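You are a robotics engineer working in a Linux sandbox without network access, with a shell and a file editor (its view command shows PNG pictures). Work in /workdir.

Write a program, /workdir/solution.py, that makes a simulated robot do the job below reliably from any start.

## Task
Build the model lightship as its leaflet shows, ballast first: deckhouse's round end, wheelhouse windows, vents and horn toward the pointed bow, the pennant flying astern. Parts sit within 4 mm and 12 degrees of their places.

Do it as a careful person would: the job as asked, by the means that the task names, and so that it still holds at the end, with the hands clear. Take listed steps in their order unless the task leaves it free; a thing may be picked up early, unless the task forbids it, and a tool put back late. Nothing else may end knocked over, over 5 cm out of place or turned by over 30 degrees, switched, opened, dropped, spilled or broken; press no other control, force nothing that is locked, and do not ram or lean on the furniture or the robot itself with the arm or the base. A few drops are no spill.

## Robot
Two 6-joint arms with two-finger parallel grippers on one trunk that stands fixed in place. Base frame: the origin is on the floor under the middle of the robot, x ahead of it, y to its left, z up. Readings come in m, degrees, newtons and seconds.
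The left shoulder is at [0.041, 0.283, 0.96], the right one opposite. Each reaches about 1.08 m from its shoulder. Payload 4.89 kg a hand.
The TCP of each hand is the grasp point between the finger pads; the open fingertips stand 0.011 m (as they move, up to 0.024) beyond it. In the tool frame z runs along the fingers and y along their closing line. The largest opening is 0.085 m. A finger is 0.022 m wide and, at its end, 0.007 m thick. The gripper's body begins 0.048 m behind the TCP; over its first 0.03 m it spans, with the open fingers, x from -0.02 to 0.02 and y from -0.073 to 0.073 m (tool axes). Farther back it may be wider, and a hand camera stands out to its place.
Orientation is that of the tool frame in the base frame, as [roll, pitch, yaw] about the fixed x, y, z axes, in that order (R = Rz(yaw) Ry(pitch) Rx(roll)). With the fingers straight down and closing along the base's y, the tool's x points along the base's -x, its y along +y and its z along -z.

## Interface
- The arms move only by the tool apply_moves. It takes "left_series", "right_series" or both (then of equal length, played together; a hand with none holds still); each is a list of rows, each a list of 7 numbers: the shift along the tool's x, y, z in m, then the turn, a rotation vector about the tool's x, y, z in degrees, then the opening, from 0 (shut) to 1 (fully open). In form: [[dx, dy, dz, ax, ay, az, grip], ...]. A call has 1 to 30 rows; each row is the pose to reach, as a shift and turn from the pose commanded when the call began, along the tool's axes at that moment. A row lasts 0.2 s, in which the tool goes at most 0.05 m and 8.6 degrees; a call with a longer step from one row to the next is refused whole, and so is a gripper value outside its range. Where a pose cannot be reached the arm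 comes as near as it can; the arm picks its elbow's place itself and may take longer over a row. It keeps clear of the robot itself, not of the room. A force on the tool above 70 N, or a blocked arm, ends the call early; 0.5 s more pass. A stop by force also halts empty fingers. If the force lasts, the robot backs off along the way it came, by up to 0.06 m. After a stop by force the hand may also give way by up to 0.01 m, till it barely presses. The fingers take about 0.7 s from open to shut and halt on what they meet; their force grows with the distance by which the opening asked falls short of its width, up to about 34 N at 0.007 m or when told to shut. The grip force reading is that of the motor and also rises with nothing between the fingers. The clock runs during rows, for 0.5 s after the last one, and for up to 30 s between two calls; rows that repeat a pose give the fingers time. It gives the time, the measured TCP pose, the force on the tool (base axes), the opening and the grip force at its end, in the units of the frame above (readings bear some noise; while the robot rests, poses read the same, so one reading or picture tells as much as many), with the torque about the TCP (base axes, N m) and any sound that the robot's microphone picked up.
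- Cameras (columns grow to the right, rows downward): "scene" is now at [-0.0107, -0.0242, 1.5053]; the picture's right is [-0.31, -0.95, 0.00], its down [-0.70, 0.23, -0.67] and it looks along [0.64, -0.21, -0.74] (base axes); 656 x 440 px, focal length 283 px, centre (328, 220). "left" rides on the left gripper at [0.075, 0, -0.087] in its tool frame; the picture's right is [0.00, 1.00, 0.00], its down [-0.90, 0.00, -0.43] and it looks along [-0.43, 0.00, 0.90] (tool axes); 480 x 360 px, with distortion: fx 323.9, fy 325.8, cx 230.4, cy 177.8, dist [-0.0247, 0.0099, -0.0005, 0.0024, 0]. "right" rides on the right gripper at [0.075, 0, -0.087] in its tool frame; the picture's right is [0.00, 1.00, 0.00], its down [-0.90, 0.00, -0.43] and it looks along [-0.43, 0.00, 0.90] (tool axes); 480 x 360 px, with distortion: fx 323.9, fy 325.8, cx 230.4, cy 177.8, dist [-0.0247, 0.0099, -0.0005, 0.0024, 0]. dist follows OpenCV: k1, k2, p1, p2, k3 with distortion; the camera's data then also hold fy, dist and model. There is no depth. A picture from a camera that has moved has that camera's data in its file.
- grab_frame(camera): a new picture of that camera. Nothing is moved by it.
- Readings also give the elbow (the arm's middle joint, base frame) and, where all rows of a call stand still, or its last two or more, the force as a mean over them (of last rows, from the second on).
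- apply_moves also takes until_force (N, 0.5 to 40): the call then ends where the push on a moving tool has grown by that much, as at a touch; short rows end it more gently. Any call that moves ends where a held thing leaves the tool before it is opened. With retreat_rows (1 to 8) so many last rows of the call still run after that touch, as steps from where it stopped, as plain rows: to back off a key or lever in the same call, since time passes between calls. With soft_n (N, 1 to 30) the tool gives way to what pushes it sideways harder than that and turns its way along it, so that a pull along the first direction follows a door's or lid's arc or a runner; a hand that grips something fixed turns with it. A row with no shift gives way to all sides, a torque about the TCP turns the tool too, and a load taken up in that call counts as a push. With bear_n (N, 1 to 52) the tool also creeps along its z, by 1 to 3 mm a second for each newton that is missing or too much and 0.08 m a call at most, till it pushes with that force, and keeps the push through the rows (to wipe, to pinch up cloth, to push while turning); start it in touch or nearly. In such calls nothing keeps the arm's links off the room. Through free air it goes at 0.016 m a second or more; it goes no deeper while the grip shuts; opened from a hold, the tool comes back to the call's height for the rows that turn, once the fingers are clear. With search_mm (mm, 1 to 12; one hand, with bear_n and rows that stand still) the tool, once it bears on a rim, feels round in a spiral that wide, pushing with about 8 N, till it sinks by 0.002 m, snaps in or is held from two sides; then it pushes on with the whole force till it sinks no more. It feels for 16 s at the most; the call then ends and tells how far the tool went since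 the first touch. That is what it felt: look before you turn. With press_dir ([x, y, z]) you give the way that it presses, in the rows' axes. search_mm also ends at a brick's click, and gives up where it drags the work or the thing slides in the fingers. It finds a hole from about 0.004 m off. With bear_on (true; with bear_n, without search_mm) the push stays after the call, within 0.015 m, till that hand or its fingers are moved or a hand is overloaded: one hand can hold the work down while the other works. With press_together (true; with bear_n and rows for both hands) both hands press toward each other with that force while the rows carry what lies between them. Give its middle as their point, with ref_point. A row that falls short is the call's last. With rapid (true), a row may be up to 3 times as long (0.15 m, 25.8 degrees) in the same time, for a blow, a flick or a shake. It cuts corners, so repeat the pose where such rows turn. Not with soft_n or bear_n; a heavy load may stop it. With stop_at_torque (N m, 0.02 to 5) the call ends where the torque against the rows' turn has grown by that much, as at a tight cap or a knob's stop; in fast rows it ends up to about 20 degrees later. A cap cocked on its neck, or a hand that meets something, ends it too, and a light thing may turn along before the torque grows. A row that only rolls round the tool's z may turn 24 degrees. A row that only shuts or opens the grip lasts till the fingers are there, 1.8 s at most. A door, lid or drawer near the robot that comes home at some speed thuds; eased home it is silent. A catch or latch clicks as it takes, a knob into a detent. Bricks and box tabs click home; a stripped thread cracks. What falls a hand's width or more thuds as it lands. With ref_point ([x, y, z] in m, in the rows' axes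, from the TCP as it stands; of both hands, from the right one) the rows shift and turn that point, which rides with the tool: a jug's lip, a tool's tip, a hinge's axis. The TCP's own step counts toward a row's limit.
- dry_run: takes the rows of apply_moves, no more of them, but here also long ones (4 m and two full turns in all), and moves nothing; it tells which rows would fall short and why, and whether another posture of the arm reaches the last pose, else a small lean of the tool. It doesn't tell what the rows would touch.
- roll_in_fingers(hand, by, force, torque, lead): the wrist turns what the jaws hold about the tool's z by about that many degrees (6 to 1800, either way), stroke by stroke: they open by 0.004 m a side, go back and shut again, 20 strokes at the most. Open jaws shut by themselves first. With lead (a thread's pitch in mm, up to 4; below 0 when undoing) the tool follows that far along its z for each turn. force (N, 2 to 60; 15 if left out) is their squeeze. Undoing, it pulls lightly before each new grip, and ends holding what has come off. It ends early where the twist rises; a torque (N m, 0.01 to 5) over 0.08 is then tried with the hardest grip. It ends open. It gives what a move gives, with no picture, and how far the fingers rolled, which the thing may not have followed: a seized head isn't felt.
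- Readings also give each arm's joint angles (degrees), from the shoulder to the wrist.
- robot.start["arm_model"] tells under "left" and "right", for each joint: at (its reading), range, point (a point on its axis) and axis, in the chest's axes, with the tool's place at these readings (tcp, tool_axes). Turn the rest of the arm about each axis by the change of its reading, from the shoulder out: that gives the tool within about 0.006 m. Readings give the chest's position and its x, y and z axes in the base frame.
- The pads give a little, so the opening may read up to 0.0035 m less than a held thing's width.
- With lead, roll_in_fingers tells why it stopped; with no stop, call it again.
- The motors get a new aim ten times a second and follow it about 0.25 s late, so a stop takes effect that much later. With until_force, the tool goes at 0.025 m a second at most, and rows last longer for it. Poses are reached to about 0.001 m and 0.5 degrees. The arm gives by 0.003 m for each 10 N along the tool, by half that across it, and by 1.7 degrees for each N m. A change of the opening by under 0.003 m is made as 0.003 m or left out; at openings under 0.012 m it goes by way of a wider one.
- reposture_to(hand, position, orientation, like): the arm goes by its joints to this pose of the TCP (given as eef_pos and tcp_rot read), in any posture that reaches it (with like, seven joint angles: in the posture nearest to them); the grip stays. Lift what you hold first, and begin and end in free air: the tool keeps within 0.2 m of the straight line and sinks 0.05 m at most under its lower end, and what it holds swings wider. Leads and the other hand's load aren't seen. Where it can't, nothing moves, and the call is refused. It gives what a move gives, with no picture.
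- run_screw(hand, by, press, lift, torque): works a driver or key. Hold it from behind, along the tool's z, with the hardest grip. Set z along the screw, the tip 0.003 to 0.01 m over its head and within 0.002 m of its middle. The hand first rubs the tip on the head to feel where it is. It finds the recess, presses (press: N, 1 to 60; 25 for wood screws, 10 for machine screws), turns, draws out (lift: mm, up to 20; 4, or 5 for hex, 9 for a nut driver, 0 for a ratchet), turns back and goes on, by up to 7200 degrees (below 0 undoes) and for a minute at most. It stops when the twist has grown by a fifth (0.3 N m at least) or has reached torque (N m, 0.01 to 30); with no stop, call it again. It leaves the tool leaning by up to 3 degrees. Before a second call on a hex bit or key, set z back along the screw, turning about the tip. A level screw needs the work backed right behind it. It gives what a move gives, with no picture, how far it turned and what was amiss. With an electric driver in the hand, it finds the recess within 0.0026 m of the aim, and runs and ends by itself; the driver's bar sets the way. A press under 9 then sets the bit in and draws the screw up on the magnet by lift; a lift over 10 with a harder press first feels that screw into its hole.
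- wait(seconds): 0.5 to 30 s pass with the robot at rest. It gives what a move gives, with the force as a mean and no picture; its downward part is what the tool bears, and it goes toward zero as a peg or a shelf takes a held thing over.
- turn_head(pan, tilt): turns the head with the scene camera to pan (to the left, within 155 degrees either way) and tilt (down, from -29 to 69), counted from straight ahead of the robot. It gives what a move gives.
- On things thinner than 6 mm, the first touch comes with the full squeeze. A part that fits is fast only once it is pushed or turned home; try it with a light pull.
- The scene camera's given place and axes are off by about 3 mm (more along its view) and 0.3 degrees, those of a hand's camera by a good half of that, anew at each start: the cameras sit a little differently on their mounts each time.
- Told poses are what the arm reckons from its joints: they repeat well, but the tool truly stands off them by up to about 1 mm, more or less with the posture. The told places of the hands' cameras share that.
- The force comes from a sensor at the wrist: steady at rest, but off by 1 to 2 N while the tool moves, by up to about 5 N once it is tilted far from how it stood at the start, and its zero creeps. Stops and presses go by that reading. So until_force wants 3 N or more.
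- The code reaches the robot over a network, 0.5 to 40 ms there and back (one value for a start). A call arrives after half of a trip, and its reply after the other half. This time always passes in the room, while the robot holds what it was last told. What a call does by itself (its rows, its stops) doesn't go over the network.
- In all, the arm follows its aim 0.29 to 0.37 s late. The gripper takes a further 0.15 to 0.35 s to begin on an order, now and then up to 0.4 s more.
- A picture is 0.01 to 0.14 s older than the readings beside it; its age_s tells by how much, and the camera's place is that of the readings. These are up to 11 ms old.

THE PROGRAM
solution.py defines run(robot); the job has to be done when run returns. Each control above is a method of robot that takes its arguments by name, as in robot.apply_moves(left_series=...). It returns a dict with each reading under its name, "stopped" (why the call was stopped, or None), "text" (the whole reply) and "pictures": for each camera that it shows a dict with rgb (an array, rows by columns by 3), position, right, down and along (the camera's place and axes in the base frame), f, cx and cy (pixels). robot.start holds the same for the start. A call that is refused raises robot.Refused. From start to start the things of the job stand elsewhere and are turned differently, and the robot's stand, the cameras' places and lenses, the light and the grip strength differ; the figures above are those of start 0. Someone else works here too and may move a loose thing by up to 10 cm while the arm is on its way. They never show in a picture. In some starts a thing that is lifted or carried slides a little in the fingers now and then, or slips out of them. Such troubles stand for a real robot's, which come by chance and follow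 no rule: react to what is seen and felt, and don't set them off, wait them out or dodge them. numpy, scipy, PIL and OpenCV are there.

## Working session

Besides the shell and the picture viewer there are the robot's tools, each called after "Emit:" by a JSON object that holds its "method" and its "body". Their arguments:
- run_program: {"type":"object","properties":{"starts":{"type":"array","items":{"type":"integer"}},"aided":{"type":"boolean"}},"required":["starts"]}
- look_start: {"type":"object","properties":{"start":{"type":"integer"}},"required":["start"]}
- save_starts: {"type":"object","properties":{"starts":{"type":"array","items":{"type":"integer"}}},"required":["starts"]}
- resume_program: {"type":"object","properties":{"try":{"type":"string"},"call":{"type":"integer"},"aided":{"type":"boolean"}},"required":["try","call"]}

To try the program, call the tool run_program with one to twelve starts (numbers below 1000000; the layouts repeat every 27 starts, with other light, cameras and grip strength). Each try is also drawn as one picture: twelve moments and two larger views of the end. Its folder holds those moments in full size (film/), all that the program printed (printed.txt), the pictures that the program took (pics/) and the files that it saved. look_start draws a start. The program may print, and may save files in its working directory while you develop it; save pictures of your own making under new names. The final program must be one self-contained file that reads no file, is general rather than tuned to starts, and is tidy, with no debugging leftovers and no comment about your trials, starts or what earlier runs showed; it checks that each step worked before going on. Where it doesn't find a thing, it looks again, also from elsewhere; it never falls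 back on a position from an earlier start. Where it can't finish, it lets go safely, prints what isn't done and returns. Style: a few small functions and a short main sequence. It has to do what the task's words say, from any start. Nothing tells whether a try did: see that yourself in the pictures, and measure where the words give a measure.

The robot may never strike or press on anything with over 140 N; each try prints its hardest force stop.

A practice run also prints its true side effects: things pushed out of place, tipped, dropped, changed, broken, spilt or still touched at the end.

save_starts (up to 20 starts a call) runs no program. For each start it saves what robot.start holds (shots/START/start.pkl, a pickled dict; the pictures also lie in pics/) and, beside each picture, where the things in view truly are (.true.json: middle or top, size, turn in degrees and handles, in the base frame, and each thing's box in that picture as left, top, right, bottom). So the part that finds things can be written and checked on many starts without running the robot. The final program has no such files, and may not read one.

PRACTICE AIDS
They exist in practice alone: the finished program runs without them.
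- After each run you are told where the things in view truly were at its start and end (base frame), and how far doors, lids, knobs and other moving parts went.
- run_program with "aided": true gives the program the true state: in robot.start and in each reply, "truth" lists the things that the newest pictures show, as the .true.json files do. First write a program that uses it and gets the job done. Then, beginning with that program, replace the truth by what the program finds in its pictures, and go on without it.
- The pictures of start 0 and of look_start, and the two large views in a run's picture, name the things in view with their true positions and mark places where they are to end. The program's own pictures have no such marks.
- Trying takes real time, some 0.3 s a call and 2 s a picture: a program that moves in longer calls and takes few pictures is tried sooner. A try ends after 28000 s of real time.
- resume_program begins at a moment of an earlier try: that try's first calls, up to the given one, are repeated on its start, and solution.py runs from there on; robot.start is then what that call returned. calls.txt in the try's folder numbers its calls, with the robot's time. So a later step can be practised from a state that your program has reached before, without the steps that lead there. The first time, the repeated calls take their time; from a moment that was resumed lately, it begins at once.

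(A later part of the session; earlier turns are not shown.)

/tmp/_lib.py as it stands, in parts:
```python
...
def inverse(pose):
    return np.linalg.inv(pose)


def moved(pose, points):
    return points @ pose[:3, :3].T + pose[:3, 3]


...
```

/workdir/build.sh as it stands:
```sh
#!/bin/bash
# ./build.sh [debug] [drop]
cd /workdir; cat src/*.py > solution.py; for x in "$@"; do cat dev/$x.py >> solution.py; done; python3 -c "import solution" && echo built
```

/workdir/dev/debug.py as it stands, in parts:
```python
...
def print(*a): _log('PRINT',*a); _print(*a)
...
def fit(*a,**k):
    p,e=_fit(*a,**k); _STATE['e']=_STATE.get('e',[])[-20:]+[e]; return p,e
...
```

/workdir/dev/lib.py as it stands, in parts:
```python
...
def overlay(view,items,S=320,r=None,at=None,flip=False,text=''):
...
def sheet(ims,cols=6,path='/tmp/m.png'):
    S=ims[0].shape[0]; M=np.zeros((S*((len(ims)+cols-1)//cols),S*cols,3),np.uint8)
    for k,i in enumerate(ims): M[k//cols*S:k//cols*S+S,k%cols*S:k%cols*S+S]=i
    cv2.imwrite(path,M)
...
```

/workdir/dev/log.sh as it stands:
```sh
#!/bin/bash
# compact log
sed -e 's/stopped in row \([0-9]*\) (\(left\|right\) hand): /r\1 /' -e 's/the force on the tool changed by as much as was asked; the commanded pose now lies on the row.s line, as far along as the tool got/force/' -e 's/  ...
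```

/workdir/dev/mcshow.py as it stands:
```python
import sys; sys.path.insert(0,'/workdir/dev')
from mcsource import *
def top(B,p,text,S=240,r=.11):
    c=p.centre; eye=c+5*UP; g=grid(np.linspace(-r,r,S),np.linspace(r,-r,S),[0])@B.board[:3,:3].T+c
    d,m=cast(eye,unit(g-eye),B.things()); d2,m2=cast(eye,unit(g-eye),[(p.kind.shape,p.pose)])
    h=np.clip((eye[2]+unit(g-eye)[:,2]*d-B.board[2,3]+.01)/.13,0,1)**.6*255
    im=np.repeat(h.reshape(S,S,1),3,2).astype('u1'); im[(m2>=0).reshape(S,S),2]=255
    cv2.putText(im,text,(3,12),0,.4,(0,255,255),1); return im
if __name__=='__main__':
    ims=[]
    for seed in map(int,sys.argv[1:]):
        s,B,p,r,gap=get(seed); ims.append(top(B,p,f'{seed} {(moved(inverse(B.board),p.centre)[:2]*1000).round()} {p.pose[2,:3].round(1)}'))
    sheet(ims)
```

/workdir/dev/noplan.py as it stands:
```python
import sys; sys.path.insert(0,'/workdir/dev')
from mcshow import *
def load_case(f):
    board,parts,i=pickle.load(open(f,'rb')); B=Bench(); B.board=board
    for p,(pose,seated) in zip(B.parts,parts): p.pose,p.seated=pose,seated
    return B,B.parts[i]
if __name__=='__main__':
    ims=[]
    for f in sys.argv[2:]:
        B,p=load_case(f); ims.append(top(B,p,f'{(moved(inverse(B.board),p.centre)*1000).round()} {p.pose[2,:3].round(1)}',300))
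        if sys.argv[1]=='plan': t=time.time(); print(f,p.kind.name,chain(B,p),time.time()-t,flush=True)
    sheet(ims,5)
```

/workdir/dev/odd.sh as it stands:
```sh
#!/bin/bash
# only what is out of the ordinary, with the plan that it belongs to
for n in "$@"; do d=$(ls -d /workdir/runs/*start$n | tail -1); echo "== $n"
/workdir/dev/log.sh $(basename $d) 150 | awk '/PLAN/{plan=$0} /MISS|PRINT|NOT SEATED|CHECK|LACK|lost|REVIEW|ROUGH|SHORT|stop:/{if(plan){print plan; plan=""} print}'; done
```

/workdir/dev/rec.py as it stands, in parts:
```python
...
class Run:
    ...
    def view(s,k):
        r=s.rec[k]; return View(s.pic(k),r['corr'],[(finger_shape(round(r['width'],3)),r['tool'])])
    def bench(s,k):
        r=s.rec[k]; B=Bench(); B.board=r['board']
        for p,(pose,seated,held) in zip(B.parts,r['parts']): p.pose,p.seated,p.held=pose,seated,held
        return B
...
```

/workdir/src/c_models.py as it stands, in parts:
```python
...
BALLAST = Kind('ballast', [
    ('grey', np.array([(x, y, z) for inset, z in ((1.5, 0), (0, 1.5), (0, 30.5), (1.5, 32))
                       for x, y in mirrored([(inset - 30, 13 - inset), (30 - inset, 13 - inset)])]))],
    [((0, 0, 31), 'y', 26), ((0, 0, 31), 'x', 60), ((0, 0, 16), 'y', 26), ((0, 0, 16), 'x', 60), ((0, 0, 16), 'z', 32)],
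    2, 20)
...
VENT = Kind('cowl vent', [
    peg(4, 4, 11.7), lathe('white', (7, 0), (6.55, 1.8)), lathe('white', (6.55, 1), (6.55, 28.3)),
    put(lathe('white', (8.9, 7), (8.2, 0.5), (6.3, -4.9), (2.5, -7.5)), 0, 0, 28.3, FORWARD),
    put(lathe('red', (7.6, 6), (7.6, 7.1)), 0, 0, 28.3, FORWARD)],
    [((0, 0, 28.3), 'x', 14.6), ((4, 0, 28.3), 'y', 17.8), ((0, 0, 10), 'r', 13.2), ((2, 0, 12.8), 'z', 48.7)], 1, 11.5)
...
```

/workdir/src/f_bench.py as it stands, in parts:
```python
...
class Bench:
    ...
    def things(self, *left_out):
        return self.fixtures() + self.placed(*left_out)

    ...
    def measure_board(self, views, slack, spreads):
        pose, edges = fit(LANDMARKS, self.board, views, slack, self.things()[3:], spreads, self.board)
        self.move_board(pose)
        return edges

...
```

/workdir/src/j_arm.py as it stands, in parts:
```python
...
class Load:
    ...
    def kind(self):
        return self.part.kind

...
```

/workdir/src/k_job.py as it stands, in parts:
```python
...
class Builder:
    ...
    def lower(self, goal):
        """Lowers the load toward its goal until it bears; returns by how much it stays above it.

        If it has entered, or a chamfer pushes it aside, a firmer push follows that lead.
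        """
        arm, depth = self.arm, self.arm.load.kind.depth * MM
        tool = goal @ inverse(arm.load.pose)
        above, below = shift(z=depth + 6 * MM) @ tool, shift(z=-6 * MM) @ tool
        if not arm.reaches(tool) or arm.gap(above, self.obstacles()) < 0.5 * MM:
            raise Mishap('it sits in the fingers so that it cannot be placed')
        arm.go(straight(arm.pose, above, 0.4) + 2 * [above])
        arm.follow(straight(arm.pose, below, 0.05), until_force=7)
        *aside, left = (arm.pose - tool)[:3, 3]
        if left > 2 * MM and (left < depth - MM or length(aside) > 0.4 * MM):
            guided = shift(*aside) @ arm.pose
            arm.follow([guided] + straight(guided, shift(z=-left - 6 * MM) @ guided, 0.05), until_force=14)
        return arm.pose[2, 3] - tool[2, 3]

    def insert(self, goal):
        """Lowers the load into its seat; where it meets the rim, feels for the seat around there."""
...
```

Emit:
{"method": "run_program", "body": {"starts": [202,203]}}

```text
start 202: the program ran to its end; ended at 1131 s after 661 calls; force stops 0; side effects: none; picture: runs/021_start202/film.png
truly, at the start (base frame, m): ballast block middle [0.692, 0.377, 0.762], turned -178.0 degrees; deckhouse middle [0.847, -0.201, 0.761], turned -159.0 degrees; blue pennant middle [0.597, 0.309, 0.783], turned -3.0 degrees; skylight middle [0.875, 0.36, 0.762], turned -123.0 degrees; mast middle [0.642, 0.454, 0.814], turned -90.0 degrees; lifeboat middle [0.615, 0.161, 0.762], turned 66.0 degrees; cowl vent middle [0.668, 0.075, 0.77], turned 163.0 degrees; ship funnel middle [0.728, -0.27, 0.782], turned 18.0 degrees; cowl vent middle [0.55, 0.248, 0.764], turned -136.0 degrees; wheelhouse middle [0.775, -0.383, 0.757],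 turned -80.0 degrees; mast middle [0.643, -0.296, 0.815], turned -90.0 degrees; windlass middle [0.552, -0.257, 0.758], turned 155.0 degrees; masthead lantern middle [0.742, 0.322, 0.764], turned 81.0 degrees; masthead lantern middle [0.592, 0.36, 0.764], turned 113.0 degrees; lightship hull middle [0.762, 0.084, 0.791], turned -90.0 degrees; lightship project board middle [0.822, 0.084, 0.753], turned -90.0 degrees
truly, at the end (base frame, m): deckhouse middle [0.762, 0.083, 0.841], turned -90.0 degrees; blue pennant middle [0.763, 0.283, 0.851], turned -90.0 degrees; skylight middle [0.763, 0.232, 0.83], turned 90.0 degrees; mast middle [0.762, 0.192, 0.874], turned -117.0 degrees; lifeboat middle [0.763, 0.143, 0.86], turned 90.0 degrees; cowl vent middle [0.762, 0.055, 0.868], turned -91.0 degrees; ship funnel middle [0.762, 0.079, 0.88], turned 32.0 degrees; cowl vent middle [0.763, 0.106, 0.868], turned -90.0 degrees; wheelhouse middle [0.762, 0.021, 0.868], turned -90.0 degrees; mast middle [0.762, -0.025, 0.874], turned -43.0 degrees; fog horn middle [0.761, 0.016, 0.9], turned -90.0 degrees; windlass middle [0.762, -0.071, 0.833], turned 90.0 degrees; masthead lantern middle [0.762, -0.025, 0.947], turned 49.0 degrees; masthead lantern middle [0.763, 0.192, 0.947], turned 97.0 degrees
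lifeboat: it is askew in the fingers
windlass: the right arm stopped short: stopped in row 4 (right hand): the held thing left the tool; the commanded pose is now the measured one
The lightship is built.

start 203: the program ran to its end; ended at 828 s after 502 calls; force stops 0; side effects: none; picture: runs/021_start203/film.png
truly, at the start (base frame, m): ballast block middle [0.905, 0.139, 0.762], turned -49.0 degrees; deckhouse middle [0.808, -0.502, 0.761], turned 137.0 degrees; blue pennant middle [0.551, 0.071, 0.777], turned -156.0 degrees; skylight middle [0.744, 0.064, 0.762], turned -114.0 degrees; mast middle [0.636, 0.184, 0.814], turned -96.0 degrees; lifeboat middle [0.565, -0.132, 0.762], turned 9.0 degrees; ship funnel middle [0.628, -0.575, 0.782], turned -121.0 degrees; cowl vent middle [0.519, -0.43, 0.77], turned 17.0 degrees; wheelhouse middle [0.522, -0.335, 0.77], turned 105.0 degrees; mast middle [0.559, -0.562, 0.815], turned -96.0 degrees; fog horn middle [0.54, -0.261, 0.756], turned 157.0 degrees; windlass middle [0.625, -0.501, 0.765], turned -146.0 degrees; masthead lantern middle [0.835, 0.063, 0.764], turned 58.0 degrees; masthead lantern middle [0.673, 0.087, 0.764], turned -159.0 degrees; lightship hull middle [0.717, -0.196, 0.791], turned -96.0 degrees; lightship project board middle [0.777, -0.202, 0.753], turned -96.0 degrees
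truly, at the end (base frame, m): deckhouse middle [0.717, -0.197, 0.841], turned -97.0 degrees; blue pennant middle [0.738, 0.003, 0.851], turned -96.0 degrees; skylight middle [0.733, -0.049, 0.83], turned -97.0 degrees; mast middle [0.728, -0.089, 0.874], turned -105.0 degrees; lifeboat middle [0.724, -0.138, 0.86], turned -96.0 degrees; cowl vent middle [0.72, -0.175, 0.868], turned -97.0 degrees; ship funnel middle [0.717, -0.201, 0.88], turned -89.0 degrees; cowl vent middle [0.714, -0.225, 0.868], turned -96.0 degrees; wheelhouse middle [0.71, -0.258, 0.868], turned -97.0 degrees; mast middle [0.706, -0.304, 0.874], turned -64.0 degrees; fog horn middle [0.709, -0.263, 0.9], turned -97.0 degrees; windlass middle [0.701, -0.35, 0.833], turned -96.0 degrees; masthead lantern middle [0.706, -0.303, 0.947], turned 141.0 degrees; masthead lantern middle [0.728, -0.089, 0.947], turned -175.0 degrees
lantern: it has moved
The lightship is built.
```

```bash
cd /workdir; for n in 202 203; do dev/log.sh 021_start$n 170 | grep -E "OFFSET|PUSH|PRINT" | sed 's/^\[[^]]*\] //' | awk '/OFFSET/{printf "\n%s",$0;next}{printf "\n   %s",$0}' | sed 's/PUSH //; s/OFFSET //'; done | cut -c1-100
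```

```text
ballast [0.6 -1.6] lean 0 z-dir [-0. -0.]
   7 aim [0.6 -1.6] defl [0.1 0.9] left 0.2 [-1.5, 3.0, -1.5]
deckhouse [-1.1 -0.1] lean 0 z-dir [0. 0.]
   7 aim [-1.1 -0.1] defl [0.5 0. ] left 10.6 [1.3, -0.1, -1.1]
   14 aim [-0.2 -0.1] defl [-0.2 -0.1] left 0.3 [-1.7, -1.5, 10.4]
cowl vent [1.2 0.4] lean 0 z-dir [0. -0.]
   7 aim [1.2 0.4] defl [0.1 0.6] left 9.4 [0.5, -0.2, 1.1]
   14 aim [1.4 1.6] defl [-0.1 -0.7] left -1.2 [-1.1, -1.4, 9.9]
cowl vent [-0.7 0.5] lean 0 z-dir [-0. -0.]
   7 aim [-0.7 0.5] defl [0.3 -0.3] left 0.6 [0.4, 0.2, 0.6]
lifeboat [1.8 0.6] lean 0 z-dir [0. -0.]
   7 aim [1.8 0.6] defl [0.4 0.1] left 12.1 [0.5, 0.1, 0.3]
   7 aim [1.8 0.6] defl [0.9 -0.2] left 11.2 [-0.3, 0.1, 0.1]
   14 aim [3.6 0.2] defl [0.6 0.2] left 3.9 [0.0, 0.1, 0.0]
   7 aim [0.1 0.6] defl [0.8 -0. ] left 2.0 [-0.2, 0.4, 0.6]
   PRINT lifeboat: it is askew in the fingers
lifeboat [-0.6 -0.9] lean 45 z-dir [0. 0.7]
   7 aim [-0.6 -0.9] defl [0. 0.2] left 0.1 [0.3, 0.9, 0.7]
lifeboat [-1.7 0.7] lean 30 z-dir [-0. 0.5]
   7 aim [-1.7 0.7] defl [1. -0.2] left 11.5 [0.2, 1.0, 0.8]
   14 aim [0.2 0.4] defl [-0.2 0.1] left 0.2 [-1.3, -1.1, 12.0]
funnel [1.4 -1. ] lean 0 z-dir [-0. -0.]
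   7 aim [1.4 -1. ] defl [-0.7 0.3] left 0.7 [0.2, 0.1, -0.2]
wheelhouse [-1. 0.8] lean 45 z-dir [-0. -0.7]
   7 aim [-1. 0.8] defl [0.7 -0.6] left 1.3 [0.5, -4.2, -0.4]
wheelhouse [-0.4 -0.8] lean 0 z-dir [-0. 0.]
   7 aim [-0.4 -0.8] defl [-0.1 -0.2] left 0.6 [0.1, 0.5, 1.6]
fog horn [-1. -0.4] lean 1 z-dir [0. -0.]
   7 aim [-1. -0.4] defl [0.1 0.1] left 0.7 [-0.1, -0.1, 1.5]
pennant [0.6 -0.6] lean 0 z-dir [0. 0.]
   7 aim [0.6 -0.6] defl [0.1 0.2] left 11.5 [0.1, 0.4, 0.7]
   7 aim [0.6 -0.6] defl [-0.3 0.6] left 0.2 [0.2, 0.7, 0.6]
   PRINT windlass: the right arm stopped short: r4 the held thing left the tool; the commanded pose 
windlass [-0.8 -1.6] lean 0 z-dir [0. -0.]
   7 aim [-0.8 -1.6] defl [0.7 1.1] left 0.2 [0.9, 0.0, -0.2]
skylight [0.3 1.8] lean 0 z-dir [0. -0.]
   7 aim [0.3 1.8] defl [0.1 0. ] left 12.4 [0.4, 0.1, 0.8]
   7 aim [0.3 1.8] defl [0.2 -0.1] left 12.7 [0.2, 0.2, 0.8]
   7 aim [0.3 3.5] defl [0.2 -0.1] left 13.1 [0.0, 0.3, 0.4]
   7 aim [0.3 0.1] defl [0.4 0.3] left 1.0 [-0.2, 0.1, 1.1]
mast [0.6 -0.6] lean 0 z-dir [0. -0.]
   7 aim [0.6 -0.6] defl [0.1 -0.1] left -0.8 [-0.2, -0.5, 0.1]
mast [-0.2 -0.8] lean 0 z-dir [0. 0.]
   7 aim [-0.2 -0.8] defl [0.2 -0.8] left 18.4 [0.6, 0.3, 0.8]
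   14 aim [0.3 -2.4] defl [0.6 0.5] left 17.5 [0.2, 0.3, 0.1]
   7 aim [-0.2 -0.8] defl [0.1 0.1] left -0.8 [0.4, 0.6, 1.0]
lantern [-1.3 -0. ] lean 30 z-dir [-0.3 -0.4]
   7 aim [-1.3 -0. ] defl [0.2 -0.4] left -0.1 [-1.1, 0.3, 3.4]
lantern [0.3 1.1] lean 0 z-dir [-0. 0.]
   7 aim [0.3 1.1] defl [0.4 -0.5] left -0.0 [0.1, 0.3, 0.7]
   PRINT The lightship is built.
ballast [0.6 -1.6] lean 15 z-dir [-0. -0.3]
   7 aim [0.6 -1.6] defl [0.4 -0.2] left 19.5 [-0.8, -1.0, -2.1]
   14 aim [1.4 -2. ] defl [-0.8 0.4] left 19.0 [-1.2, -0.8, -2.0]
   7 aim [0.6 -1.6] defl [-0. 0.8] left 19.0 [-0.6, 0.1, -2.9]
   14 aim [0.5 0.1] defl [-0.7 -0.2] left -0.2 [-2.3, 0.8, 8.1]
deckhouse [-1.1 -0.1] lean 0 z-dir [-0. -0.]
   7 aim [-1.1 -0.1] defl [0.3 0.1] left 0.1 [1.5, -0.1, -0.1]
cowl vent [1.2 0.4] lean 0 z-dir [-0. 0.]
   7 aim [1.2 0.4] defl [-0.2 -0.3] left 10.8 [0.3, -0.3, 0.4]
   7 aim [1.2 0.4] defl [-0.8 0.3] left 10.3 [0.2, 0.0, 0.0]
   14 aim [-0.4 1. ] defl [1.1 -0.2] left -0.1 [-0.3, 0.0, 1.8]
cowl vent [-0.7 0.5] lean 15 z-dir [-0. -0.3]
   7 aim [-0.7 0.5] defl [-0.3 0.2] left 10.7 [-0.1, -0.2, -0.2]
   7 aim [-0.7 0.5] defl [0.1 -0.3] left 0.1 [-0.1, -0.1, 1.4]
lifeboat [1.8 0.6] lean 30 z-dir [-0.1 -0.5]
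   7 aim [1.8 0.6] defl [-0.5 -0.3] left 11.3 [-1.5, -1.9, 0.8]
   14 aim [0.9 0. ] defl [0.9 0.3] left 0.6 [-4.4, 0.5, 12.6]
funnel [-0.6 -0.9] lean 0 z-dir [-0. 0.]
   7 aim [-0.6 -0.9] defl [-0.3 0.6] left 0.7 [0.0, 0.0, 0.3]
wheelhouse [-1.7 0.7] lean 1 z-dir [-0. 0.]
   7 aim [-1.7 0.7] defl [-0.1 0.1] left 0.9 [0.6, -0.3, 0.5]
fog horn [1.4 -1. ] lean 15 z-dir [-0. -0.3]
   7 aim [1.4 -1. ] defl [0.1 0.3] left 1.1 [-0.6, -0.1, 1.4]
pennant [-1. 0.8] lean 0 z-dir [-0. -0.]
   7 aim [-1. 0.8] defl [-0.1 -0.5] left 11.6 [0.3, -0.2, 1.2]
   14 aim [-1.3 -0.3] defl [0.5 0.2] left -1.0 [1.0, 0.1, 0.3]
windlass [-0.4 -0.8] lean 0 z-dir [0. 0.]
   7 aim [-0.4 -0.8] defl [-0.3 0.5] left 0.5 [1.9, -0.1, -0.4]
skylight [-1. -0.4] lean 15 z-dir [-0. -0.3]
   7 aim [-1. -0.4] defl [1.2 -0.4] left 9.4 [3.5, -2.5, -1.3]
   14 aim [1.5 -1.2] defl [-1.3 0.3] left -0.5 [0.8, -0.7, 7.4]
mast [0.6 -0.6] lean 0 z-dir [0. 0.]
   7 aim [0.6 -0.6] defl [-0. -0.1] left -0.1 [-0.1, 0.2, 1.4]
mast [-0.8 -1.6] lean 0 z-dir [-0. 0.]
   7 aim [-0.8 -1.6] defl [-0.4 -0.1] left -0.5 [0.4, -0.6, 0.3]
lantern [0.3 1.8] lean 15 z-dir [-0.3 0. ]
   7 aim [0.3 1.8] defl [0.2 -0.3] left -0.6 [0.2, 0.0, -0.2]
   PRINT lantern: it has moved
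lantern [0.6 -0.6] lean 0 z-dir [0. -0.]
   7 aim [0.6 -0.6] defl [-0.3 0.2] left -0.0 [0.0, -1.1, 1.0]
   PRINT The lightship is built.
```

```bash
cd /workdir && sed -i 's/length(aside) > 0.4 \* MM/length(aside) > 0.5 * MM/' src/k_job.py && ./build.sh debug && cat > dev/verdict.py <<'E'
"""paste-free check: reads the true end places from a run folder if they are stored there"""
import sys,glob,os
for n in sys.argv[1:]:
    d=sorted(glob.glob(f'/workdir/runs/*start{n}'))[-1]; print(d,os.listdir(d))
E
python3 dev/verdict.py 203
```

```text
built
/workdir/runs/021_start203 ['log.txt', 'film', 'calls.txt', 'solution.py', 'rec.pkl', 'printed.txt', 'pics', 'film.png']
```

Emit:
{"method": "run_program", "body": {"starts": [204,205,207,208,209,210]}}

```text
start 204: the program ran to its end; ended at 968 s after 557 calls; force stops 0; side effects: none; picture: runs/022_start204/film.png
truly, at the start (base frame, m): ballast block middle [0.544, 0.196, 0.762], turned 155.0 degrees; deckhouse middle [0.781, -0.482, 0.761], turned 80.0 degrees; blue pennant middle [0.535, 0.282, 0.777], turned -180.0 degrees; skylight middle [0.738, 0.153, 0.762], turned 175.0 degrees; mast middle [0.61, 0.28, 0.814], turned -90.0 degrees; lifeboat middle [0.566, 0.049, 0.762], turned 50.0 degrees; cowl vent middle [0.645, 0.004, 0.77], turned 24.0 degrees; ship funnel middle [0.575, -0.401, 0.782], turned 26.0 degrees; cowl vent middle [0.653, -0.166, 0.77], turned -28.0 degrees; wheelhouse middle [0.528, -0.329, 0.77], turned -123.0 degrees; mast middle [0.606, -0.47, 0.815], turned -90.0 degrees; fog horn middle [0.535, -0.469, 0.756], turned -147.0 degrees; windlass middle [0.649, -0.433, 0.765], turned -139.0 degrees; masthead lantern middle [0.65, 0.202, 0.764], turned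 -154.0 degrees; masthead lantern middle [0.796, 0.244, 0.764], turned 118.0 degrees; blue child t-shirt middle [0.713, 0.459, 0.762], its own corners (two of the hem, then the upper outer ends) [[0.662, 0.436, 0.743], [0.717, 0.465, 0.742], [0.745, 0.397, 0.741], [0.67, 0.574, 0.741]], the middle of its top edge [0.759, 0.494, 0.742], 22% lying open
truly, at the end (base frame, m): deckhouse middle [0.729, -0.09, 0.841], turned -91.0 degrees; blue pennant middle [0.73, 0.109, 0.851], turned -90.0 degrees; skylight middle [0.729, 0.057, 0.83], turned 90.0 degrees; mast middle [0.728, 0.017, 0.874], turned -109.0 degrees; lifeboat middle [0.73, -0.031, 0.86], turned 90.0 degrees; cowl vent middle [0.729, -0.068, 0.868], turned -92.0 degrees; ship funnel middle [0.729, -0.094, 0.88], turned 111.0 degrees; cowl vent middle [0.729, -0.119, 0.868], turned -90.0 degrees; wheelhouse middle [0.728, -0.152, 0.868], turned -91.0 degrees; mast middle [0.727, -0.199, 0.874], turned -58.0 degrees; fog horn middle [0.727, -0.157, 0.9], turned -91.0 degrees; windlass middle [0.727, -0.245, 0.833], turned 90.0 degrees; masthead lantern middle [0.727, -0.199, 0.947], turned -167.0 degrees; masthead lantern middle [0.728, 0.016, 0.947], turned 114.0 degrees
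windlass: it has moved
windlass: the right arm stopped short: stopped in row 5 (right hand): the held thing left the tool; the commanded pose is now the measured one
The lightship is built.

start 205: the program ran to its end; ended at 1038 s after 588 calls; force stops 0; side effects: none; picture: runs/022_start205/film.png
truly, at the start (base frame, m): ballast block middle [0.589, 0.445, 0.761], turned 142.0 degrees; deckhouse middle [0.93, -0.309, 0.761], turned 2.0 degrees; blue pennant middle [0.596, 0.294, 0.777], turned -132.0 degrees; skylight middle [0.905, 0.299, 0.762], turned -53.0 degrees; mast middle [0.665, 0.399, 0.814], turned -85.0 degrees; lifeboat middle [0.665, 0.029, 0.762], turned 36.0 degrees; cowl vent middle [0.651, 0.167, 0.77], turned 19.0 degrees; ship funnel middle [0.643, -0.351, 0.776], turned -117.0 degrees; cowl vent middle [0.791, -0.292, 0.771], turned -17.0 degrees; wheelhouse middle [0.658, -0.296, 0.77], turned -171.0 degrees; mast middle [0.73, -0.348, 0.815], turned -85.0 degrees; fog horn middle [0.954, -0.242, 0.756], turned -54.0 degrees; windlass middle [0.605, 0.05, 0.758], turned -28.0 degrees; masthead lantern middle [0.913, 0.383, 0.764], turned -118.0 degrees; masthead lantern middle [0.704, 0.367, 0.764], turned 167.0 degrees; lightship hull middle [0.817, 0.041, 0.791], turned -85.0 degrees
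truly, at the end (base frame, m): deckhouse middle [0.817, 0.041, 0.841], turned -85.0 degrees; blue pennant middle [0.8, 0.24, 0.851], turned -85.0 degrees; skylight middle [0.804, 0.188, 0.83], turned -85.0 degrees; mast middle [0.807, 0.148, 0.874], turned -103.0 degrees; lifeboat middle [0.812, 0.1, 0.86], turned 96.0 degrees; cowl vent middle [0.815, 0.063, 0.868], turned -85.0 degrees; ship funnel middle [0.818, 0.038, 0.88], turned 179.0 degrees; cowl vent middle [0.819, 0.013, 0.868], turned -84.0 degrees; wheelhouse middle [0.822, -0.021, 0.868], turned -85.0 degrees; mast middle [0.826, -0.067, 0.874], turned -66.0 degrees; fog horn middle [0.822, -0.026, 0.9], turned -85.0 degrees; windlass middle [0.829, -0.113, 0.833], turned -85.0 degrees; masthead lantern middle [0.826, -0.067, 0.947], turned -156.0 degrees; masthead lantern middle [0.807, 0.148, 0.947], turned 160.0 degrees
ballast: the left arm stopped short: stopped in row 4 (left hand): the held thing left the tool; the commanded pose is now the measured one
ballast: there is no way to grasp it
pennant: the left arm stopped short: stopped in row 9 (left hand): the held thing left the tool; the commanded pose is now the measured one
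lantern: it has moved
The lightship is built.

start 207: the program ran to its end; ended at 776 s after 457 calls; force stops 0; side effects: none; picture: runs/022_start207/film.png
truly, at the start (base frame, m): ballast block middle [0.536, 0.028, 0.759], turned -99.0 degrees; deckhouse middle [0.841, -0.467, 0.761], turned -154.0 degrees; blue pennant middle [0.617, 0.175, 0.783], turned -148.0 degrees; skylight middle [0.791, 0.152, 0.762], turned 17.0 degrees; mast middle [0.638, 0.25, 0.814], turned -92.0 degrees; lifeboat middle [0.603, -0.141, 0.762], turned 75.0 degrees; cowl vent middle [0.594, 0.048, 0.77], turned 81.0 degrees; ship funnel middle [0.535, -0.24, 0.776], turned 45.0 degrees; cowl vent middle [0.577, 0.109, 0.77], turned -138.0 degrees; wheelhouse middle [0.681, -0.503, 0.77], turned -119.0 degrees; mast middle [0.618, -0.5, 0.815], turned -92.0 degrees; fog horn middle [0.566, -0.295, 0.756], turned 111.0 degrees; windlass middle [0.719, -0.425, 0.765], turned 98.0 degrees; masthead lantern middle [0.678, 0.204, 0.764], turned -80.0 degrees; masthead lantern middle [0.89, 0.156, 0.764], turned -66.0 degrees; lightship hull middle [0.748, -0.123, 0.791], turned -92.0 degrees
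truly, at the end (base frame, m): deckhouse middle [0.748, -0.123, 0.841], turned -91.0 degrees; blue pennant middle [0.753, 0.076, 0.851], turned -92.0 degrees; skylight middle [0.752, 0.025, 0.83], turned -91.0 degrees; mast middle [0.751, -0.015, 0.874], turned -111.0 degrees; lifeboat middle [0.749, -0.064, 0.86], turned 90.0 degrees; cowl vent middle [0.748, -0.152, 0.868], turned -91.0 degrees; ship funnel middle [0.749, -0.128, 0.88], turned 46.0 degrees; cowl vent middle [0.748, -0.101, 0.868], turned -90.0 degrees; wheelhouse middle [0.747, -0.185, 0.868], turned -91.0 degrees; mast middle [0.745, -0.231, 0.874], turned -72.0 degrees; fog horn middle [0.747, -0.191, 0.9], turned -91.0 degrees; windlass middle [0.743, -0.278, 0.833], turned 89.0 degrees; masthead lantern middle [0.751, -0.015, 0.947], turned -94.0 degrees; masthead lantern middle [0.745, -0.231, 0.947], turned -96.0 degrees
The lightship is built.

start 208: the program ran to its end; ended at 935 s after 550 calls; force stops 0; side effects: none; picture: runs/022_start208/film.png
truly, at the start (base frame, m): ballast block middle [0.652, 0.317, 0.762], turned -30.0 degrees; deckhouse middle [0.809, -0.465, 0.761], turned -46.0 degrees; blue pennant middle [0.676, 0.215, 0.783], turned 145.0 degrees; skylight middle [0.596, 0.061, 0.756], turned -36.0 degrees; mast middle [0.719, 0.27, 0.814], turned -96.0 degrees; lifeboat middle [0.681, -0.104, 0.762], turned -63.0 degrees; cowl vent middle [0.625, -0.025, 0.77], turned -150.0 degrees; ship funnel middle [0.617, -0.226, 0.782], turned -156.0 degrees; cowl vent middle [0.715, -0.179, 0.77], turned 25.0 degrees; wheelhouse middle [0.712, -0.402, 0.765], turned 54.0 degrees; mast middle [0.645, -0.476, 0.815], turned -96.0 degrees;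 fog horn middle [0.586, -0.069, 0.75], turned 174.0 degrees; windlass middle [0.618, -0.433, 0.764], turned 61.0 degrees; masthead lantern middle [0.783, 0.212, 0.764], turned 124.0 degrees; masthead lantern middle [0.922, 0.188, 0.764], turned -101.0 degrees; lightship hull middle [0.802, -0.11, 0.791], turned -96.0 degrees
truly, at the end (base frame, m): deckhouse middle [0.801, -0.11, 0.841], turned -95.0 degrees; blue pennant middle [0.821, 0.089, 0.851], turned -96.0 degrees; skylight middle [0.817, 0.037, 0.83], turned 85.0 degrees; mast middle [0.812, -0.002, 0.874], turned -133.0 degrees; lifeboat middle [0.806, -0.051, 0.86], turned -95.0 degrees; cowl vent middle [0.803, -0.088, 0.868], turned -95.0 degrees; ship funnel middle [0.801, -0.114, 0.88], turned -106.0 degrees; cowl vent middle [0.799, -0.138, 0.868], turned -92.0 degrees; wheelhouse middle [0.795, -0.172, 0.868], turned -95.0 degrees; mast middle [0.791, -0.217, 0.874], turned -81.0 degrees; fog horn middle [0.794, -0.177, 0.9], turned -95.0 degrees; windlass middle [0.786, -0.264, 0.833], turned 84.0 degrees; masthead lantern middle [0.812, -0.002, 0.947], turned -153.0 degrees; masthead lantern middle [0.791, -0.217, 0.947], turned -126.0 degrees
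The lightship is built.

start 209: the program ran to its end; ended at 848 s after 489 calls; force stops 0; side effects: none; picture: runs/022_start209/film.png
truly, at the start (base frame, m): ballast block middle [0.835, 0.25, 0.762], turned 59.0 degrees; deckhouse middle [0.733, -0.514, 0.76], turned 104.0 degrees; blue pennant middle [0.556, 0.291, 0.783], turned 130.0 degrees; skylight middle [0.579, 0.206, 0.762], turned 48.0 degrees; mast middle [0.623, 0.29, 0.814], turned -91.0 degrees; lifeboat middle [0.571, -0.073, 0.762], turned -21.0 degrees; cowl vent middle [0.575, 0.046, 0.77], turned -13.0 degrees; ship funnel middle [0.703, -0.326, 0.782], turned -157.0 degrees; cowl vent middle [0.549, -0.256, 0.77], turned -102.0 degrees; wheelhouse middle [0.836, -0.427, 0.77], turned -81.0 degrees; mast middle [0.608, -0.46, 0.815], turned -91.0 degrees; fog horn middle [0.527, -0.447, 0.753], turned 53.0 degrees; windlass middle [0.815, -0.282, 0.765], turned -93.0 degrees; masthead lantern middle [0.846, 0.18, 0.764], turned -56.0 degrees; masthead lantern middle [0.527, 0.151, 0.761], turned 96.0 degrees; lightship hull middle [0.735, -0.083, 0.791], turned -91.0 degrees
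truly, at the end (base frame, m): deckhouse middle [0.736, -0.083, 0.841], turned -91.0 degrees; blue pennant middle [0.74, 0.117, 0.851], turned -91.0 degrees; skylight middle [0.739, 0.065, 0.83], turned 89.0 degrees; mast middle [0.738, 0.025, 0.874], turned -98.0 degrees; lifeboat middle [0.737, -0.025, 0.86], turned -91.0 degrees; cowl vent middle [0.736, -0.061, 0.868], turned -91.0 degrees; ship funnel middle [0.736, -0.087, 0.88], turned -150.0 degrees; cowl vent middle [0.735, -0.112, 0.868], turned -91.0 degrees; wheelhouse middle [0.734, -0.145, 0.868], turned -91.0 degrees; mast middle [0.733, -0.191, 0.874], turned -34.0 degrees; fog horn middle [0.733, -0.15, 0.9], turned -91.0 degrees; windlass middle [0.732, -0.238, 0.833], turned -91.0 degrees; masthead lantern middle [0.737, 0.025, 0.947], turned -61.0 degrees; masthead lantern middle [0.733, -0.191, 0.947], turned 52.0 degrees
The lightship is built.

start 210: the program ran to its end; ended at 871 s after 508 calls; force stops 0; side effects: none; picture: runs/022_start210/film.png
truly, at the start (base frame, m): ballast block middle [0.85, 0.125, 0.762], turned -127.0 degrees; deckhouse middle [0.865, -0.482, 0.761], turned 76.0 degrees; blue pennant middle [0.757, 0.113, 0.783], turned -90.0 degrees; skylight middle [0.659, 0.095, 0.762], turned -60.0 degrees; mast middle [0.707, 0.234, 0.814], turned -95.0 degrees; lifeboat middle [0.689, 0.024, 0.77], turned -95.0 degrees; cowl vent middle [0.677, -0.162, 0.77], turned -10.0 degrees; ship funnel middle [0.75, -0.498, 0.782], turned 168.0 degrees; cowl vent middle [0.709, -0.383, 0.771], turned -173.0 degrees; wheelhouse middle [0.599, -0.456, 0.77], turned 20.0 degrees; mast middle [0.643, -0.514, 0.815], turned -95.0 degrees; fog horn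 middle [0.714, -0.457, 0.756], turned 43.0 degrees; windlass middle [0.578, -0.198, 0.758], turned -116.0 degrees; masthead lantern middle [0.787, 0.178, 0.764], turned -11.0 degrees; masthead lantern middle [0.901, 0.073, 0.764], turned -125.0 degrees; lightship hull middle [0.795, -0.145, 0.791], turned -95.0 degrees
truly, at the end (base frame, m): deckhouse middle [0.795, -0.145, 0.841], turned -95.0 degrees; blue pennant middle [0.812, 0.054, 0.851], turned -95.0 degrees; skylight middle [0.807, 0.003, 0.83], turned -95.0 degrees; mast middle [0.804, -0.037, 0.874], turned -10.0 degrees; lifeboat middle [0.8, -0.086, 0.86], turned -95.0 degrees; cowl vent middle [0.797, -0.123, 0.868], turned -95.0 degrees; ship funnel middle [0.794, -0.149, 0.88], turned -166.0 degrees; cowl vent middle [0.792, -0.174, 0.868], turned -95.0 degrees; wheelhouse middle [0.789, -0.206, 0.868], turned -95.0 degrees; mast middle [0.785, -0.252, 0.874], turned -65.0 degrees; fog horn middle [0.788, -0.212, 0.9], turned -95.0 degrees; windlass middle [0.781, -0.299, 0.833], turned -95.0 degrees; masthead lantern middle [0.804, -0.037, 0.947], turned 67.0 degrees; masthead lantern middle [0.786, -0.253, 0.947], turned -91.0 degrees
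deckhouse: it has moved
The lightship is built.
```

```bash
cd /workdir; dev/odd.sh 204 205 207 208 209 210 | grep -v "is built\|PLAN lantern\|stop: r. force" | cut -c1-140; dev/log.sh 022_start205 150 | sed -n '16,60p' | grep -v "board e"; python3 dev/noplan.py show runs/022*/noplan*.pkl
```

```text
== 204
[99 188 431 v25] PLAN cowl vent R cost 4.3 (grasp 2.0 w18) lean 30,30 tilt 0 from [76.2 -74.4 24.9] 2s
[119 222 503 v29] NOT SEATED cowl vent [-0.1 0. 2.8]mm [-0.2 -0.5 0.3]d e0.90/0.90
[314 551 1209 v72] PLAN windlass R cost 2.0 (grasp 0.6 w24) lean 14,15 tilt 1 from [343.1 -76.8 18.4] 1s
[318 560 1227 v73] PRINT windlass: it has moved
[328 574 1251 v75] PLAN windlass R cost 2.8 (grasp 2.0 w17) lean 13,13 tilt 92 from [383.6 -54.3 13.1] STOP at [-3.5 -175. 16.8] tilt 92 2s
[337 594 1291 v76] stop: r5 the held thing left the tool; the commanded pose is now the measured one [0.7, 0.4, 0.3] | 
[337 594 1291 v76] PRINT windlass: the right arm stopped short: r5 the held thing left the tool; the commanded pose is now the measured one
[556 965 2097 v125] REVIEW [] [0.81, 0.68, 0.77, 0.8, 0.83, 0.84, 0.86, 0.76, 0.8, 0.7, 0.65, 0.74, 0.79, 0.79]
== 205
[46 88 202 v13] PLAN ballast L cost 2.4 (grasp 0.6 w26) lean 11,0 tilt 11 from [-423.2 -192.4 15.2] 1s
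[54 104 234 v14] stop: r4 the held thing left the tool; the commanded pose is now the measured one [0.3, 0.0, -0.5] | 
[54 104 234 v14] PRINT ballast: the left arm stopped short: r4 the held thing left the tool; the commanded pose is now the measured one
[63 118 252 v16] NOT SEATED ballast [-0.5 0.1 -9.7]mm [0.1 -0.3 0. ]d e0.77/0.30
[63 118 260 v16] PRINT ballast: there is no way to grasp it
[72 136 284 v18] CHECK FAILED 2 e0.34
[78 144 295 v20] lost: ['ballast']
[330 600 1236 v77] PLAN pennant L cost 2.8 (grasp 1.2 w12) lean 0,0 tilt 0 from [-271.6 -197.8 33.5] 0s
[338 615 1265 v78] stop: r9 the held thing left the tool; the commanded pose is now the measured one [1.1, 0.7, 0.2] | 
[338 615 1265 v78] PRINT pennant: the left arm stopped short: r9 the held thing left the tool; the commanded pose is now the measured one
[347 627 1281 v80] CHECK FAILED 2 e0.28
[359 646 1317 v84] PLAN pennant L cost 5.5 (grasp 2.0 w12) lean 1,1 tilt 46 from [-287.4 -141.1 18.9] STOP at [-38.9 -132.7 14.3] tilt 46 1s
[370 673 1371 v85] MISS [-3.7 0.4 -3.6]mm [0.1 -0. -0.1]d
[405 730 1514 v93] PLAN windlass R cost 1.4 (grasp 0.8 w17) lean 1,0 tilt 1 from [-28. -210.1 12.5] 1s
[423 767 1600 v96] stop: r11 force [-0.6, 0.1, 2.9] | 
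[540 961 2014 v124] PRINT lantern: it has moved
[587 1033 2147 v136] REVIEW [] [0.8, 0.71, 0.81, 0.82, 0.82, 0.87, 0.88, 0.81, 0.8, 0.83, 0.71, 0.83, 0.84, 0.83]
== 207
[201 344 744 v49] PLAN wheelhouse R cost 0.8 (grasp 0.0 w40) lean 15,15 tilt 0 from [381.9 -57.2 24.7] 1s
[221 379 828 v53] NOT SEATED wheelhouse [-0.1 -0. 2.7]mm [-0.3 0.1 -0. ]d e0.82/0.82
[456 772 1696 v109] REVIEW [] [0.83, 0.75, 0.83, 0.83, 0.85, 0.82, 0.85, 0.82, 0.85, 0.85, 0.71, 0.82, 0.84, 0.82]
== 208
[100 188 448 v25] PLAN cowl vent L cost 3.1 (grasp 0.8 w18) lean 29,30 tilt 1 from [77.2 -79.2 24.8] 2s
[120 232 540 v28] MISS [0.1 0.3 9.1]mm [0. 0. 0.2]d
[126 241 571 v29] MISS [0.8 0.4 7.8]mm [0.3 0.1 -0.1]d
[132 250 601 v30] MISS [0.5 -0.4 8.5]mm [-0.1 0.1 -0.2]d
[138 259 629 v31] MISS [1.1 0.1 7.8]mm [0.4 -0.1 0.1]d
[144 268 658 v32] MISS [0.3 0.2 8. ]mm [0.4 -0.3 0.2]d
[150 276 687 v33] MISS [1. -0.2 7.2]mm [0. -0.6 -0.5]d
[155 284 710 v34] MISS [0.3 0.3 -4.6]mm [0.1 -0. 0.3]d
[549 932 2097 v123] REVIEW [] [0.82, 0.77, 0.82, 0.83, 0.86, 0.79, 0.86, 0.82, 0.83, 0.8, 0.74, 0.82, 0.84, 0.81]
== 209
[228 394 859 v55] PLAN fog horn R cost 1.1 (grasp 0.6 w12) lean 2,2 tilt 31 from [369.1 -199.8 7.5] STOP at [-3.2 -181.3 13.2] tilt 31 3s
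[238 419 910 v56] MISS [2.1 0.4 -3.8]mm [-0. -0.2 0.1]d
[476 826 1780 v110] REVIEW ['deckhouse', 'lifeboat'] [0.81, 0.73, 0.81, 0.83, 0.84, 0.83, 0.88, 0.83, 0.83, 0.79, 0.79, 0.78, 0.8, 0.82]
== 210
[74 146 335 v19] PLAN deckhouse R cost 0.5 (grasp 0.0 w50) lean 0,0 tilt 0 from [329.8 98.6 15.9] 1s
[77 156 348 v20] PRINT deckhouse: it has moved
[219 377 814 v54] PLAN wheelhouse R cost 1.2 (grasp 0.0 w40) lean 15,15 tilt 0 from [326.1 -169.1 24.3] 1s
[240 416 920 v58] NOT SEATED wheelhouse [0. 0. 2.6]mm [0.5 1.1 -0.2]d e0.80/0.80
[280 482 1057 v68] PLAN pennant L cost 2.7 (grasp 1.2 w12) lean 0,0 tilt 0 from [-254.5 -59.7 39.6] 0s
[296 507 1125 v71] stop: r11 force [0.0, -0.1, 0.2] | 
[507 868 1918 v119] REVIEW [] [0.77, 0.72, 0.79, 0.81, 0.85, 0.74, 0.86, 0.83, 0.81, 0.76, 0.72, 0.78, 0.81, 0.8]
[39 51 149 v11] search fog horn q1.00 c2.5 e0.75 at [293.5 112.4 10.9] tilt 43
[46 88 201 v13] search ballast q1.06 c2.7 e0.64 at [-423.2 -192.4 15.2] tilt 11
[46 88 202 v13] PLAN ballast L cost 2.4 (grasp 0.6 w26) lean 11,0 tilt 11 from [-423.2 -192.4 15.2] 1s
[49 96 214 v14] pregrasp q0.92 e0.72 [0. -0.2 0.2]mm [-0.3 0.1 -0. ]d
[53 103 230 v14] taken w26.3
[54 104 234 v14] stop: r4 the held thing left the tool; the commanded pose is now the measured one [0.3, 0.0, -0.5] | 
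[54 104 234 v14] PRINT ballast: the left arm stopped short: r4 the held thing left the tool; the commanded pose is now the measured one
[54 104 234 v14] MISHAP
[63 118 252 v16] NOT SEATED ballast [-0.5 0.1 -9.7]mm [0.1 -0.3 0. ]d e0.77/0.30
[63 118 260 v16] PRINT ballast: there is no way to grasp it
[63 118 260 v16] MISHAP
[72 136 284 v18] CHECK FAILED 2 e0.34
[78 144 295 v20] lost: ['ballast']
[84 152 312 v22] search ballast q0.80 c2.5 e0.40 at [-110.6 -236.1 28.9] tilt 28
[84 152 317 v22] search ballast q0.80 c2.5 e0.40 at [-110.6 -236.1 28.9] tilt 28
[90 169 344 v24] search ballast q1.09 c2.3 e0.71 at [-438.5 -180. 15.1] tilt 4
[96 183 365 v26] search ballast q1.12 c2.6 e0.70 at [-438.9 -180.4 13.6] tilt 7
[96 183 366 v26] PLAN ballast L cost 2.3 (grasp 0.6 w26) lean 7,0 tilt 7 from [-438.9 -180.4 13.6] 0s
[99 191 374 v27] pregrasp q1.10 e0.71 [-0.2 -0.1 0.4]mm [0.1 0.5 0.2]d
[103 198 389 v27] taken w26.0
[110 208 412 v29] load mid [0.1 -0.2 2.4] rot [0.5 -0.4 0.1] e0.82/0.82
[112 214 428 v29] lower [0.2 0.3 -0.1]mm [0.3 -0.1 0.1]d
[116 219 438 v30] seated ballast [-0.1 0.1 0.9]mm [-0.5 0.3 0. ]d e0.79/0.79
[124 235 463 v32] search deckhouse q1.19 c2.3 e0.81 at [357.9 83.1 15.4] tilt 1
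[124 235 465 v32] PLAN deckhouse R cost 0.7 (grasp 0.0 w50) lean 1,0 tilt 1 from [357.9 83.1 15.4] 1s
[127 246 478 v33] pregrasp q1.13 e0.72 [-0.1 0. 0.2]mm [-0. 0. 0.]d
[131 254 500 v33] taken w50.1
[137 262 523 v35] load mid [0.6 0.3 -0.1] rot [-0.4 0.6 -0.1] e0.80/0.80
[139 268 542 v35] lower [0.3 0.3 0.2]mm [0.3 -0.1 0.3]d
[143 272 557 v36] seated deckhouse [0.4 -0. 0.5]mm [0.1 0.1 0.4]d e0.84/0.84
[149 281 571 v38] search cowl vent q1.03 c2.2 e0.81 at [328.9 -54.2 25.1] tilt 0
[149 281 573 v38] PLAN cowl vent R cost 0.5 (grasp 0.0 w15) lean 0,0 tilt 0 from [328.9 -54.2 25.1] 2s
[152 290 587 v39] pregrasp q1.12 e0.85 [-0.3 0.5 -0. ]mm [2.2 -0.4 1.1]d
[156 297 601 v39] taken w14.3
[162 304 618 v41] load mid [0.3 -0.1 0.1] rot [1.2 0.3 0.9] e0.78/0.79
[162 304 619 v41] host e0.86 [0.2 0.1 0. ]mm [0.1 -0. 0. ]d
```

```bash
cd /workdir && export OMP_NUM_THREADS=1; dev/log.sh 022_start208 150 | awk -F'[][ ]' '$2>=100 && $2<=162'; dev/log.sh 022_start209 150 | tail -8; python3 - <<'E'
import sys; sys.path.insert(0,'/workdir/dev')
from rec import *
R=Run('022_start208'); ims=[]
for k in (27,28,29,30,31,32,33,34):
    r=R.rec[k]; nx=R.rec[min(k+1,34)]['load']
    ims.append(overlay(R.view(k),[(VENT.shape,r['tool']@nx)],380,text=str(k)))
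sheet(ims,4)
R=Run('022_start209')
ks=[k for k,r in enumerate(R.rec) if 'review' in r['tag']]
for a,x in zip(ks[::2],(-.15,0,.15)):
    B=R.bench(a); vs=[R.view(a),R.view(a+1)]; b=B.board
    for again in (0,1):
      for p in B.parts:
        if p.kind is not BALLAST and abs(moved(inverse(B.board),p.centre)[0]-x)<.075:
            q,e=fit(p.kind.shape,p.pose,vs,(1,1,1,2,2,2),B.things(p)[2:]); print(R.rec[a]['side'],p.kind.name,(q-p.pose)[:3,3]*1000,round(e,2))
      if not again: print('board',B.measure_board(vs,(1,1,1,.05,.05,.1),(2,1,.5)),(B.board-b)[:3,3]*1000)
E
```

```text
[100 188 445 v25] board e0.79 [0.2 0.4 0.3]mm [0. 0. -0.]d
[100 188 446 v25] search cowl vent q1.05 c2.2 e0.83 at [77.2 -79.2 24.8] tilt 1
[100 188 448 v25] PLAN cowl vent L cost 3.1 (grasp 0.8 w18) lean 29,30 tilt 1 from [77.2 -79.2 24.8] 2s
[105 206 470 v26] pregrasp q1.18 e0.90 [0.3 0.6 0.2]mm [-0.2 -0.1 -0.6]d
[109 212 484 v26] taken w17.3
[117 226 515 v28] load mid [-0. 0.9 0.4] rot [0.4 2.5 -1.1] e0.63/0.65
[117 226 515 v28] host e0.84 [-0.3 -0.6 0.1]mm [0. -0.2 0.2]d
[120 232 540 v28] stop: r8 force [0.2, 0.0, -1.2] | 
[120 232 540 v28] MISS [0.1 0.3 9.1]mm [0. 0. 0.2]d
[123 235 547 v29] load mid [-0.5 0.5 -0.1] rot [0.1 -0.4 -1.4] e0.70/0.70
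[126 241 571 v29] stop: r8 force [0.5, -0.8, -0.6] | 
[126 241 571 v29] MISS [0.8 0.4 7.8]mm [0.3 0.1 -0.1]d
[129 244 578 v30] load mid [-0.3 0.1 -0.4] rot [0.3 -1.8 -1.6] e0.67/0.71
[132 250 601 v30] stop: r8 force [1.2, -0.3, -0.5] | 
[132 250 601 v30] MISS [0.5 -0.4 8.5]mm [-0.1 0.1 -0.2]d
[135 252 607 v31] load mid [-0.1 0.2 -0.3] rot [0.3 -1.5 -1.3] e0.72/0.74
[138 259 629 v31] stop: r9 force [0.7, -0.2, -1.1] | 
[138 259 629 v31] MISS [1.1 0.1 7.8]mm [0.4 -0.1 0.1]d
[141 261 636 v32] load mid [-1.9 0.3 -1.8] rot [1.6 -7.8 -2.6] e0.77/0.79
[144 268 658 v32] stop: r8 force [-0.2, -0.1, -0.7] | 
[144 268 658 v32] MISS [0.3 0.2 8. ]mm [0.4 -0.3 0.2]d
[147 270 665 v33] load mid [0.1 -0.4 -0. ] rot [0.2 -0.1 -0.4] e0.79/0.78
[150 276 687 v33] stop: r9 force [0.3, 0.1, -0.6] | 
[150 276 687 v33] MISS [1. -0.2 7.2]mm [0. -0.6 -0.5]d
[153 279 693 v34] load mid [0.1 0.3 -0.2] rot [0.3 -0.6 -0.6] e0.74/0.78
[155 284 710 v34] MISS [0.3 0.3 -4.6]mm [0.1 -0. 0.3]d
[159 288 720 v35] seated cowl vent [-0.1 0. 0.7]mm [-0.1 0.1 1.7]d e0.88/0.87
[451 786 1696 v103] load mid [0.2 0.2 -0.1] rot [-0.2 -0.1 -0. ] e0.79/0.79
[451 786 1696 v103] host e0.82 [0.7 0.5 -0.1]mm [0.5 -0.1 0. ]d
[453 792 1720 v103] lower [0.2 0.3 -2.3]mm [-0.1 -0.3 0.2]d
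[457 796 1736 v104] seated lantern [0.2 -0.3 0.1]mm [-0.5 0.2 -0.1]d e0.84/0.84
[476 826 1780 v110] REVIEW ['deckhouse', 'lifeboat'] [0.81, 0.73, 0.81, 0.83, 0.84, 0.83, 0.88, 0.83, 0.83, 0.79, 0.79, 0.78, 0.8, 0.82]
[482 834 1792 v112] seated deckhouse [1.5 -1.3 -0.7]mm [0.2 0.1 -0. ]d e0.81/0.81
[488 842 1806 v114] seated lifeboat [0.4 1.6 -1.5]mm [1.4 0.5 0.1]d e0.82/0.82
[489 848 1814 v114] PRINT The lightship is built.
left pennant [-0.34 -0.33  0.69] 0.81
left skylight [-0.23 -0.29  0.08] 0.73
left mast [-0.86  1.04 -0.29] 0.81
left lantern [ 0.28 -0.25 -0.85] 0.83
board 0.7617273956424673 [-0.65  0.17 -1.  ]
left pennant [ 0.65 -0.47  1.34] 0.81
left skylight [ 0.62 -0.42  0.8 ] 0.73
left mast [-0.04  0.93  0.51] 0.81
left lantern [ 1.13 -0.24  0.01] 0.83
right deckhouse [ 1.22 -2.3  -3.88] 0.84
right cowl vent [ 0.14 -1.4  -2.55] 0.83
right cowl vent [ 0.06 -1.19 -2.78] 0.88
right lifeboat [-0.87 -1.85 -3.77] 0.83
right funnel [ 0.36 -1.48 -3.05] 0.83
right wheelhouse [-0.51 -1.68 -2.42] 0.79
right fog horn [-0.77 -1.66 -2.94] 0.79
board 0.759565925253453 [-0.68 -1.47 -3.54]
right deckhouse [ 1.29 -0.87 -1.06] 0.86
right cowl vent [ 0.96 -0.04  0.42] 0.83
right cowl vent [0.12 0.21 0.19] 0.87
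right lifeboat [-0.41 -0.38 -0.55] 0.82
right funnel [ 0.96 -0.01  0.16] 0.84
right wheelhouse [-0.09 -0.53  0.69] 0.81
right fog horn [-0.18 -0.29  0.31] 0.79
right windlass [-1.86 -1.35 -1.01] 0.78
right mast [-0.42 -2.67 -1.  ] 0.8
right lantern [ 0.6  -0.21 -3.1 ] 0.82
board 0.7133679637749747 [-1.91 -0.72 -2.8 ]
right windlass [ 0.44 -0.39 -0.8 ] 0.78
right mast [ 1.92 -1.66  0.05] 0.82
right lantern [ 2.56  0.59 -0.34] 0.82
```

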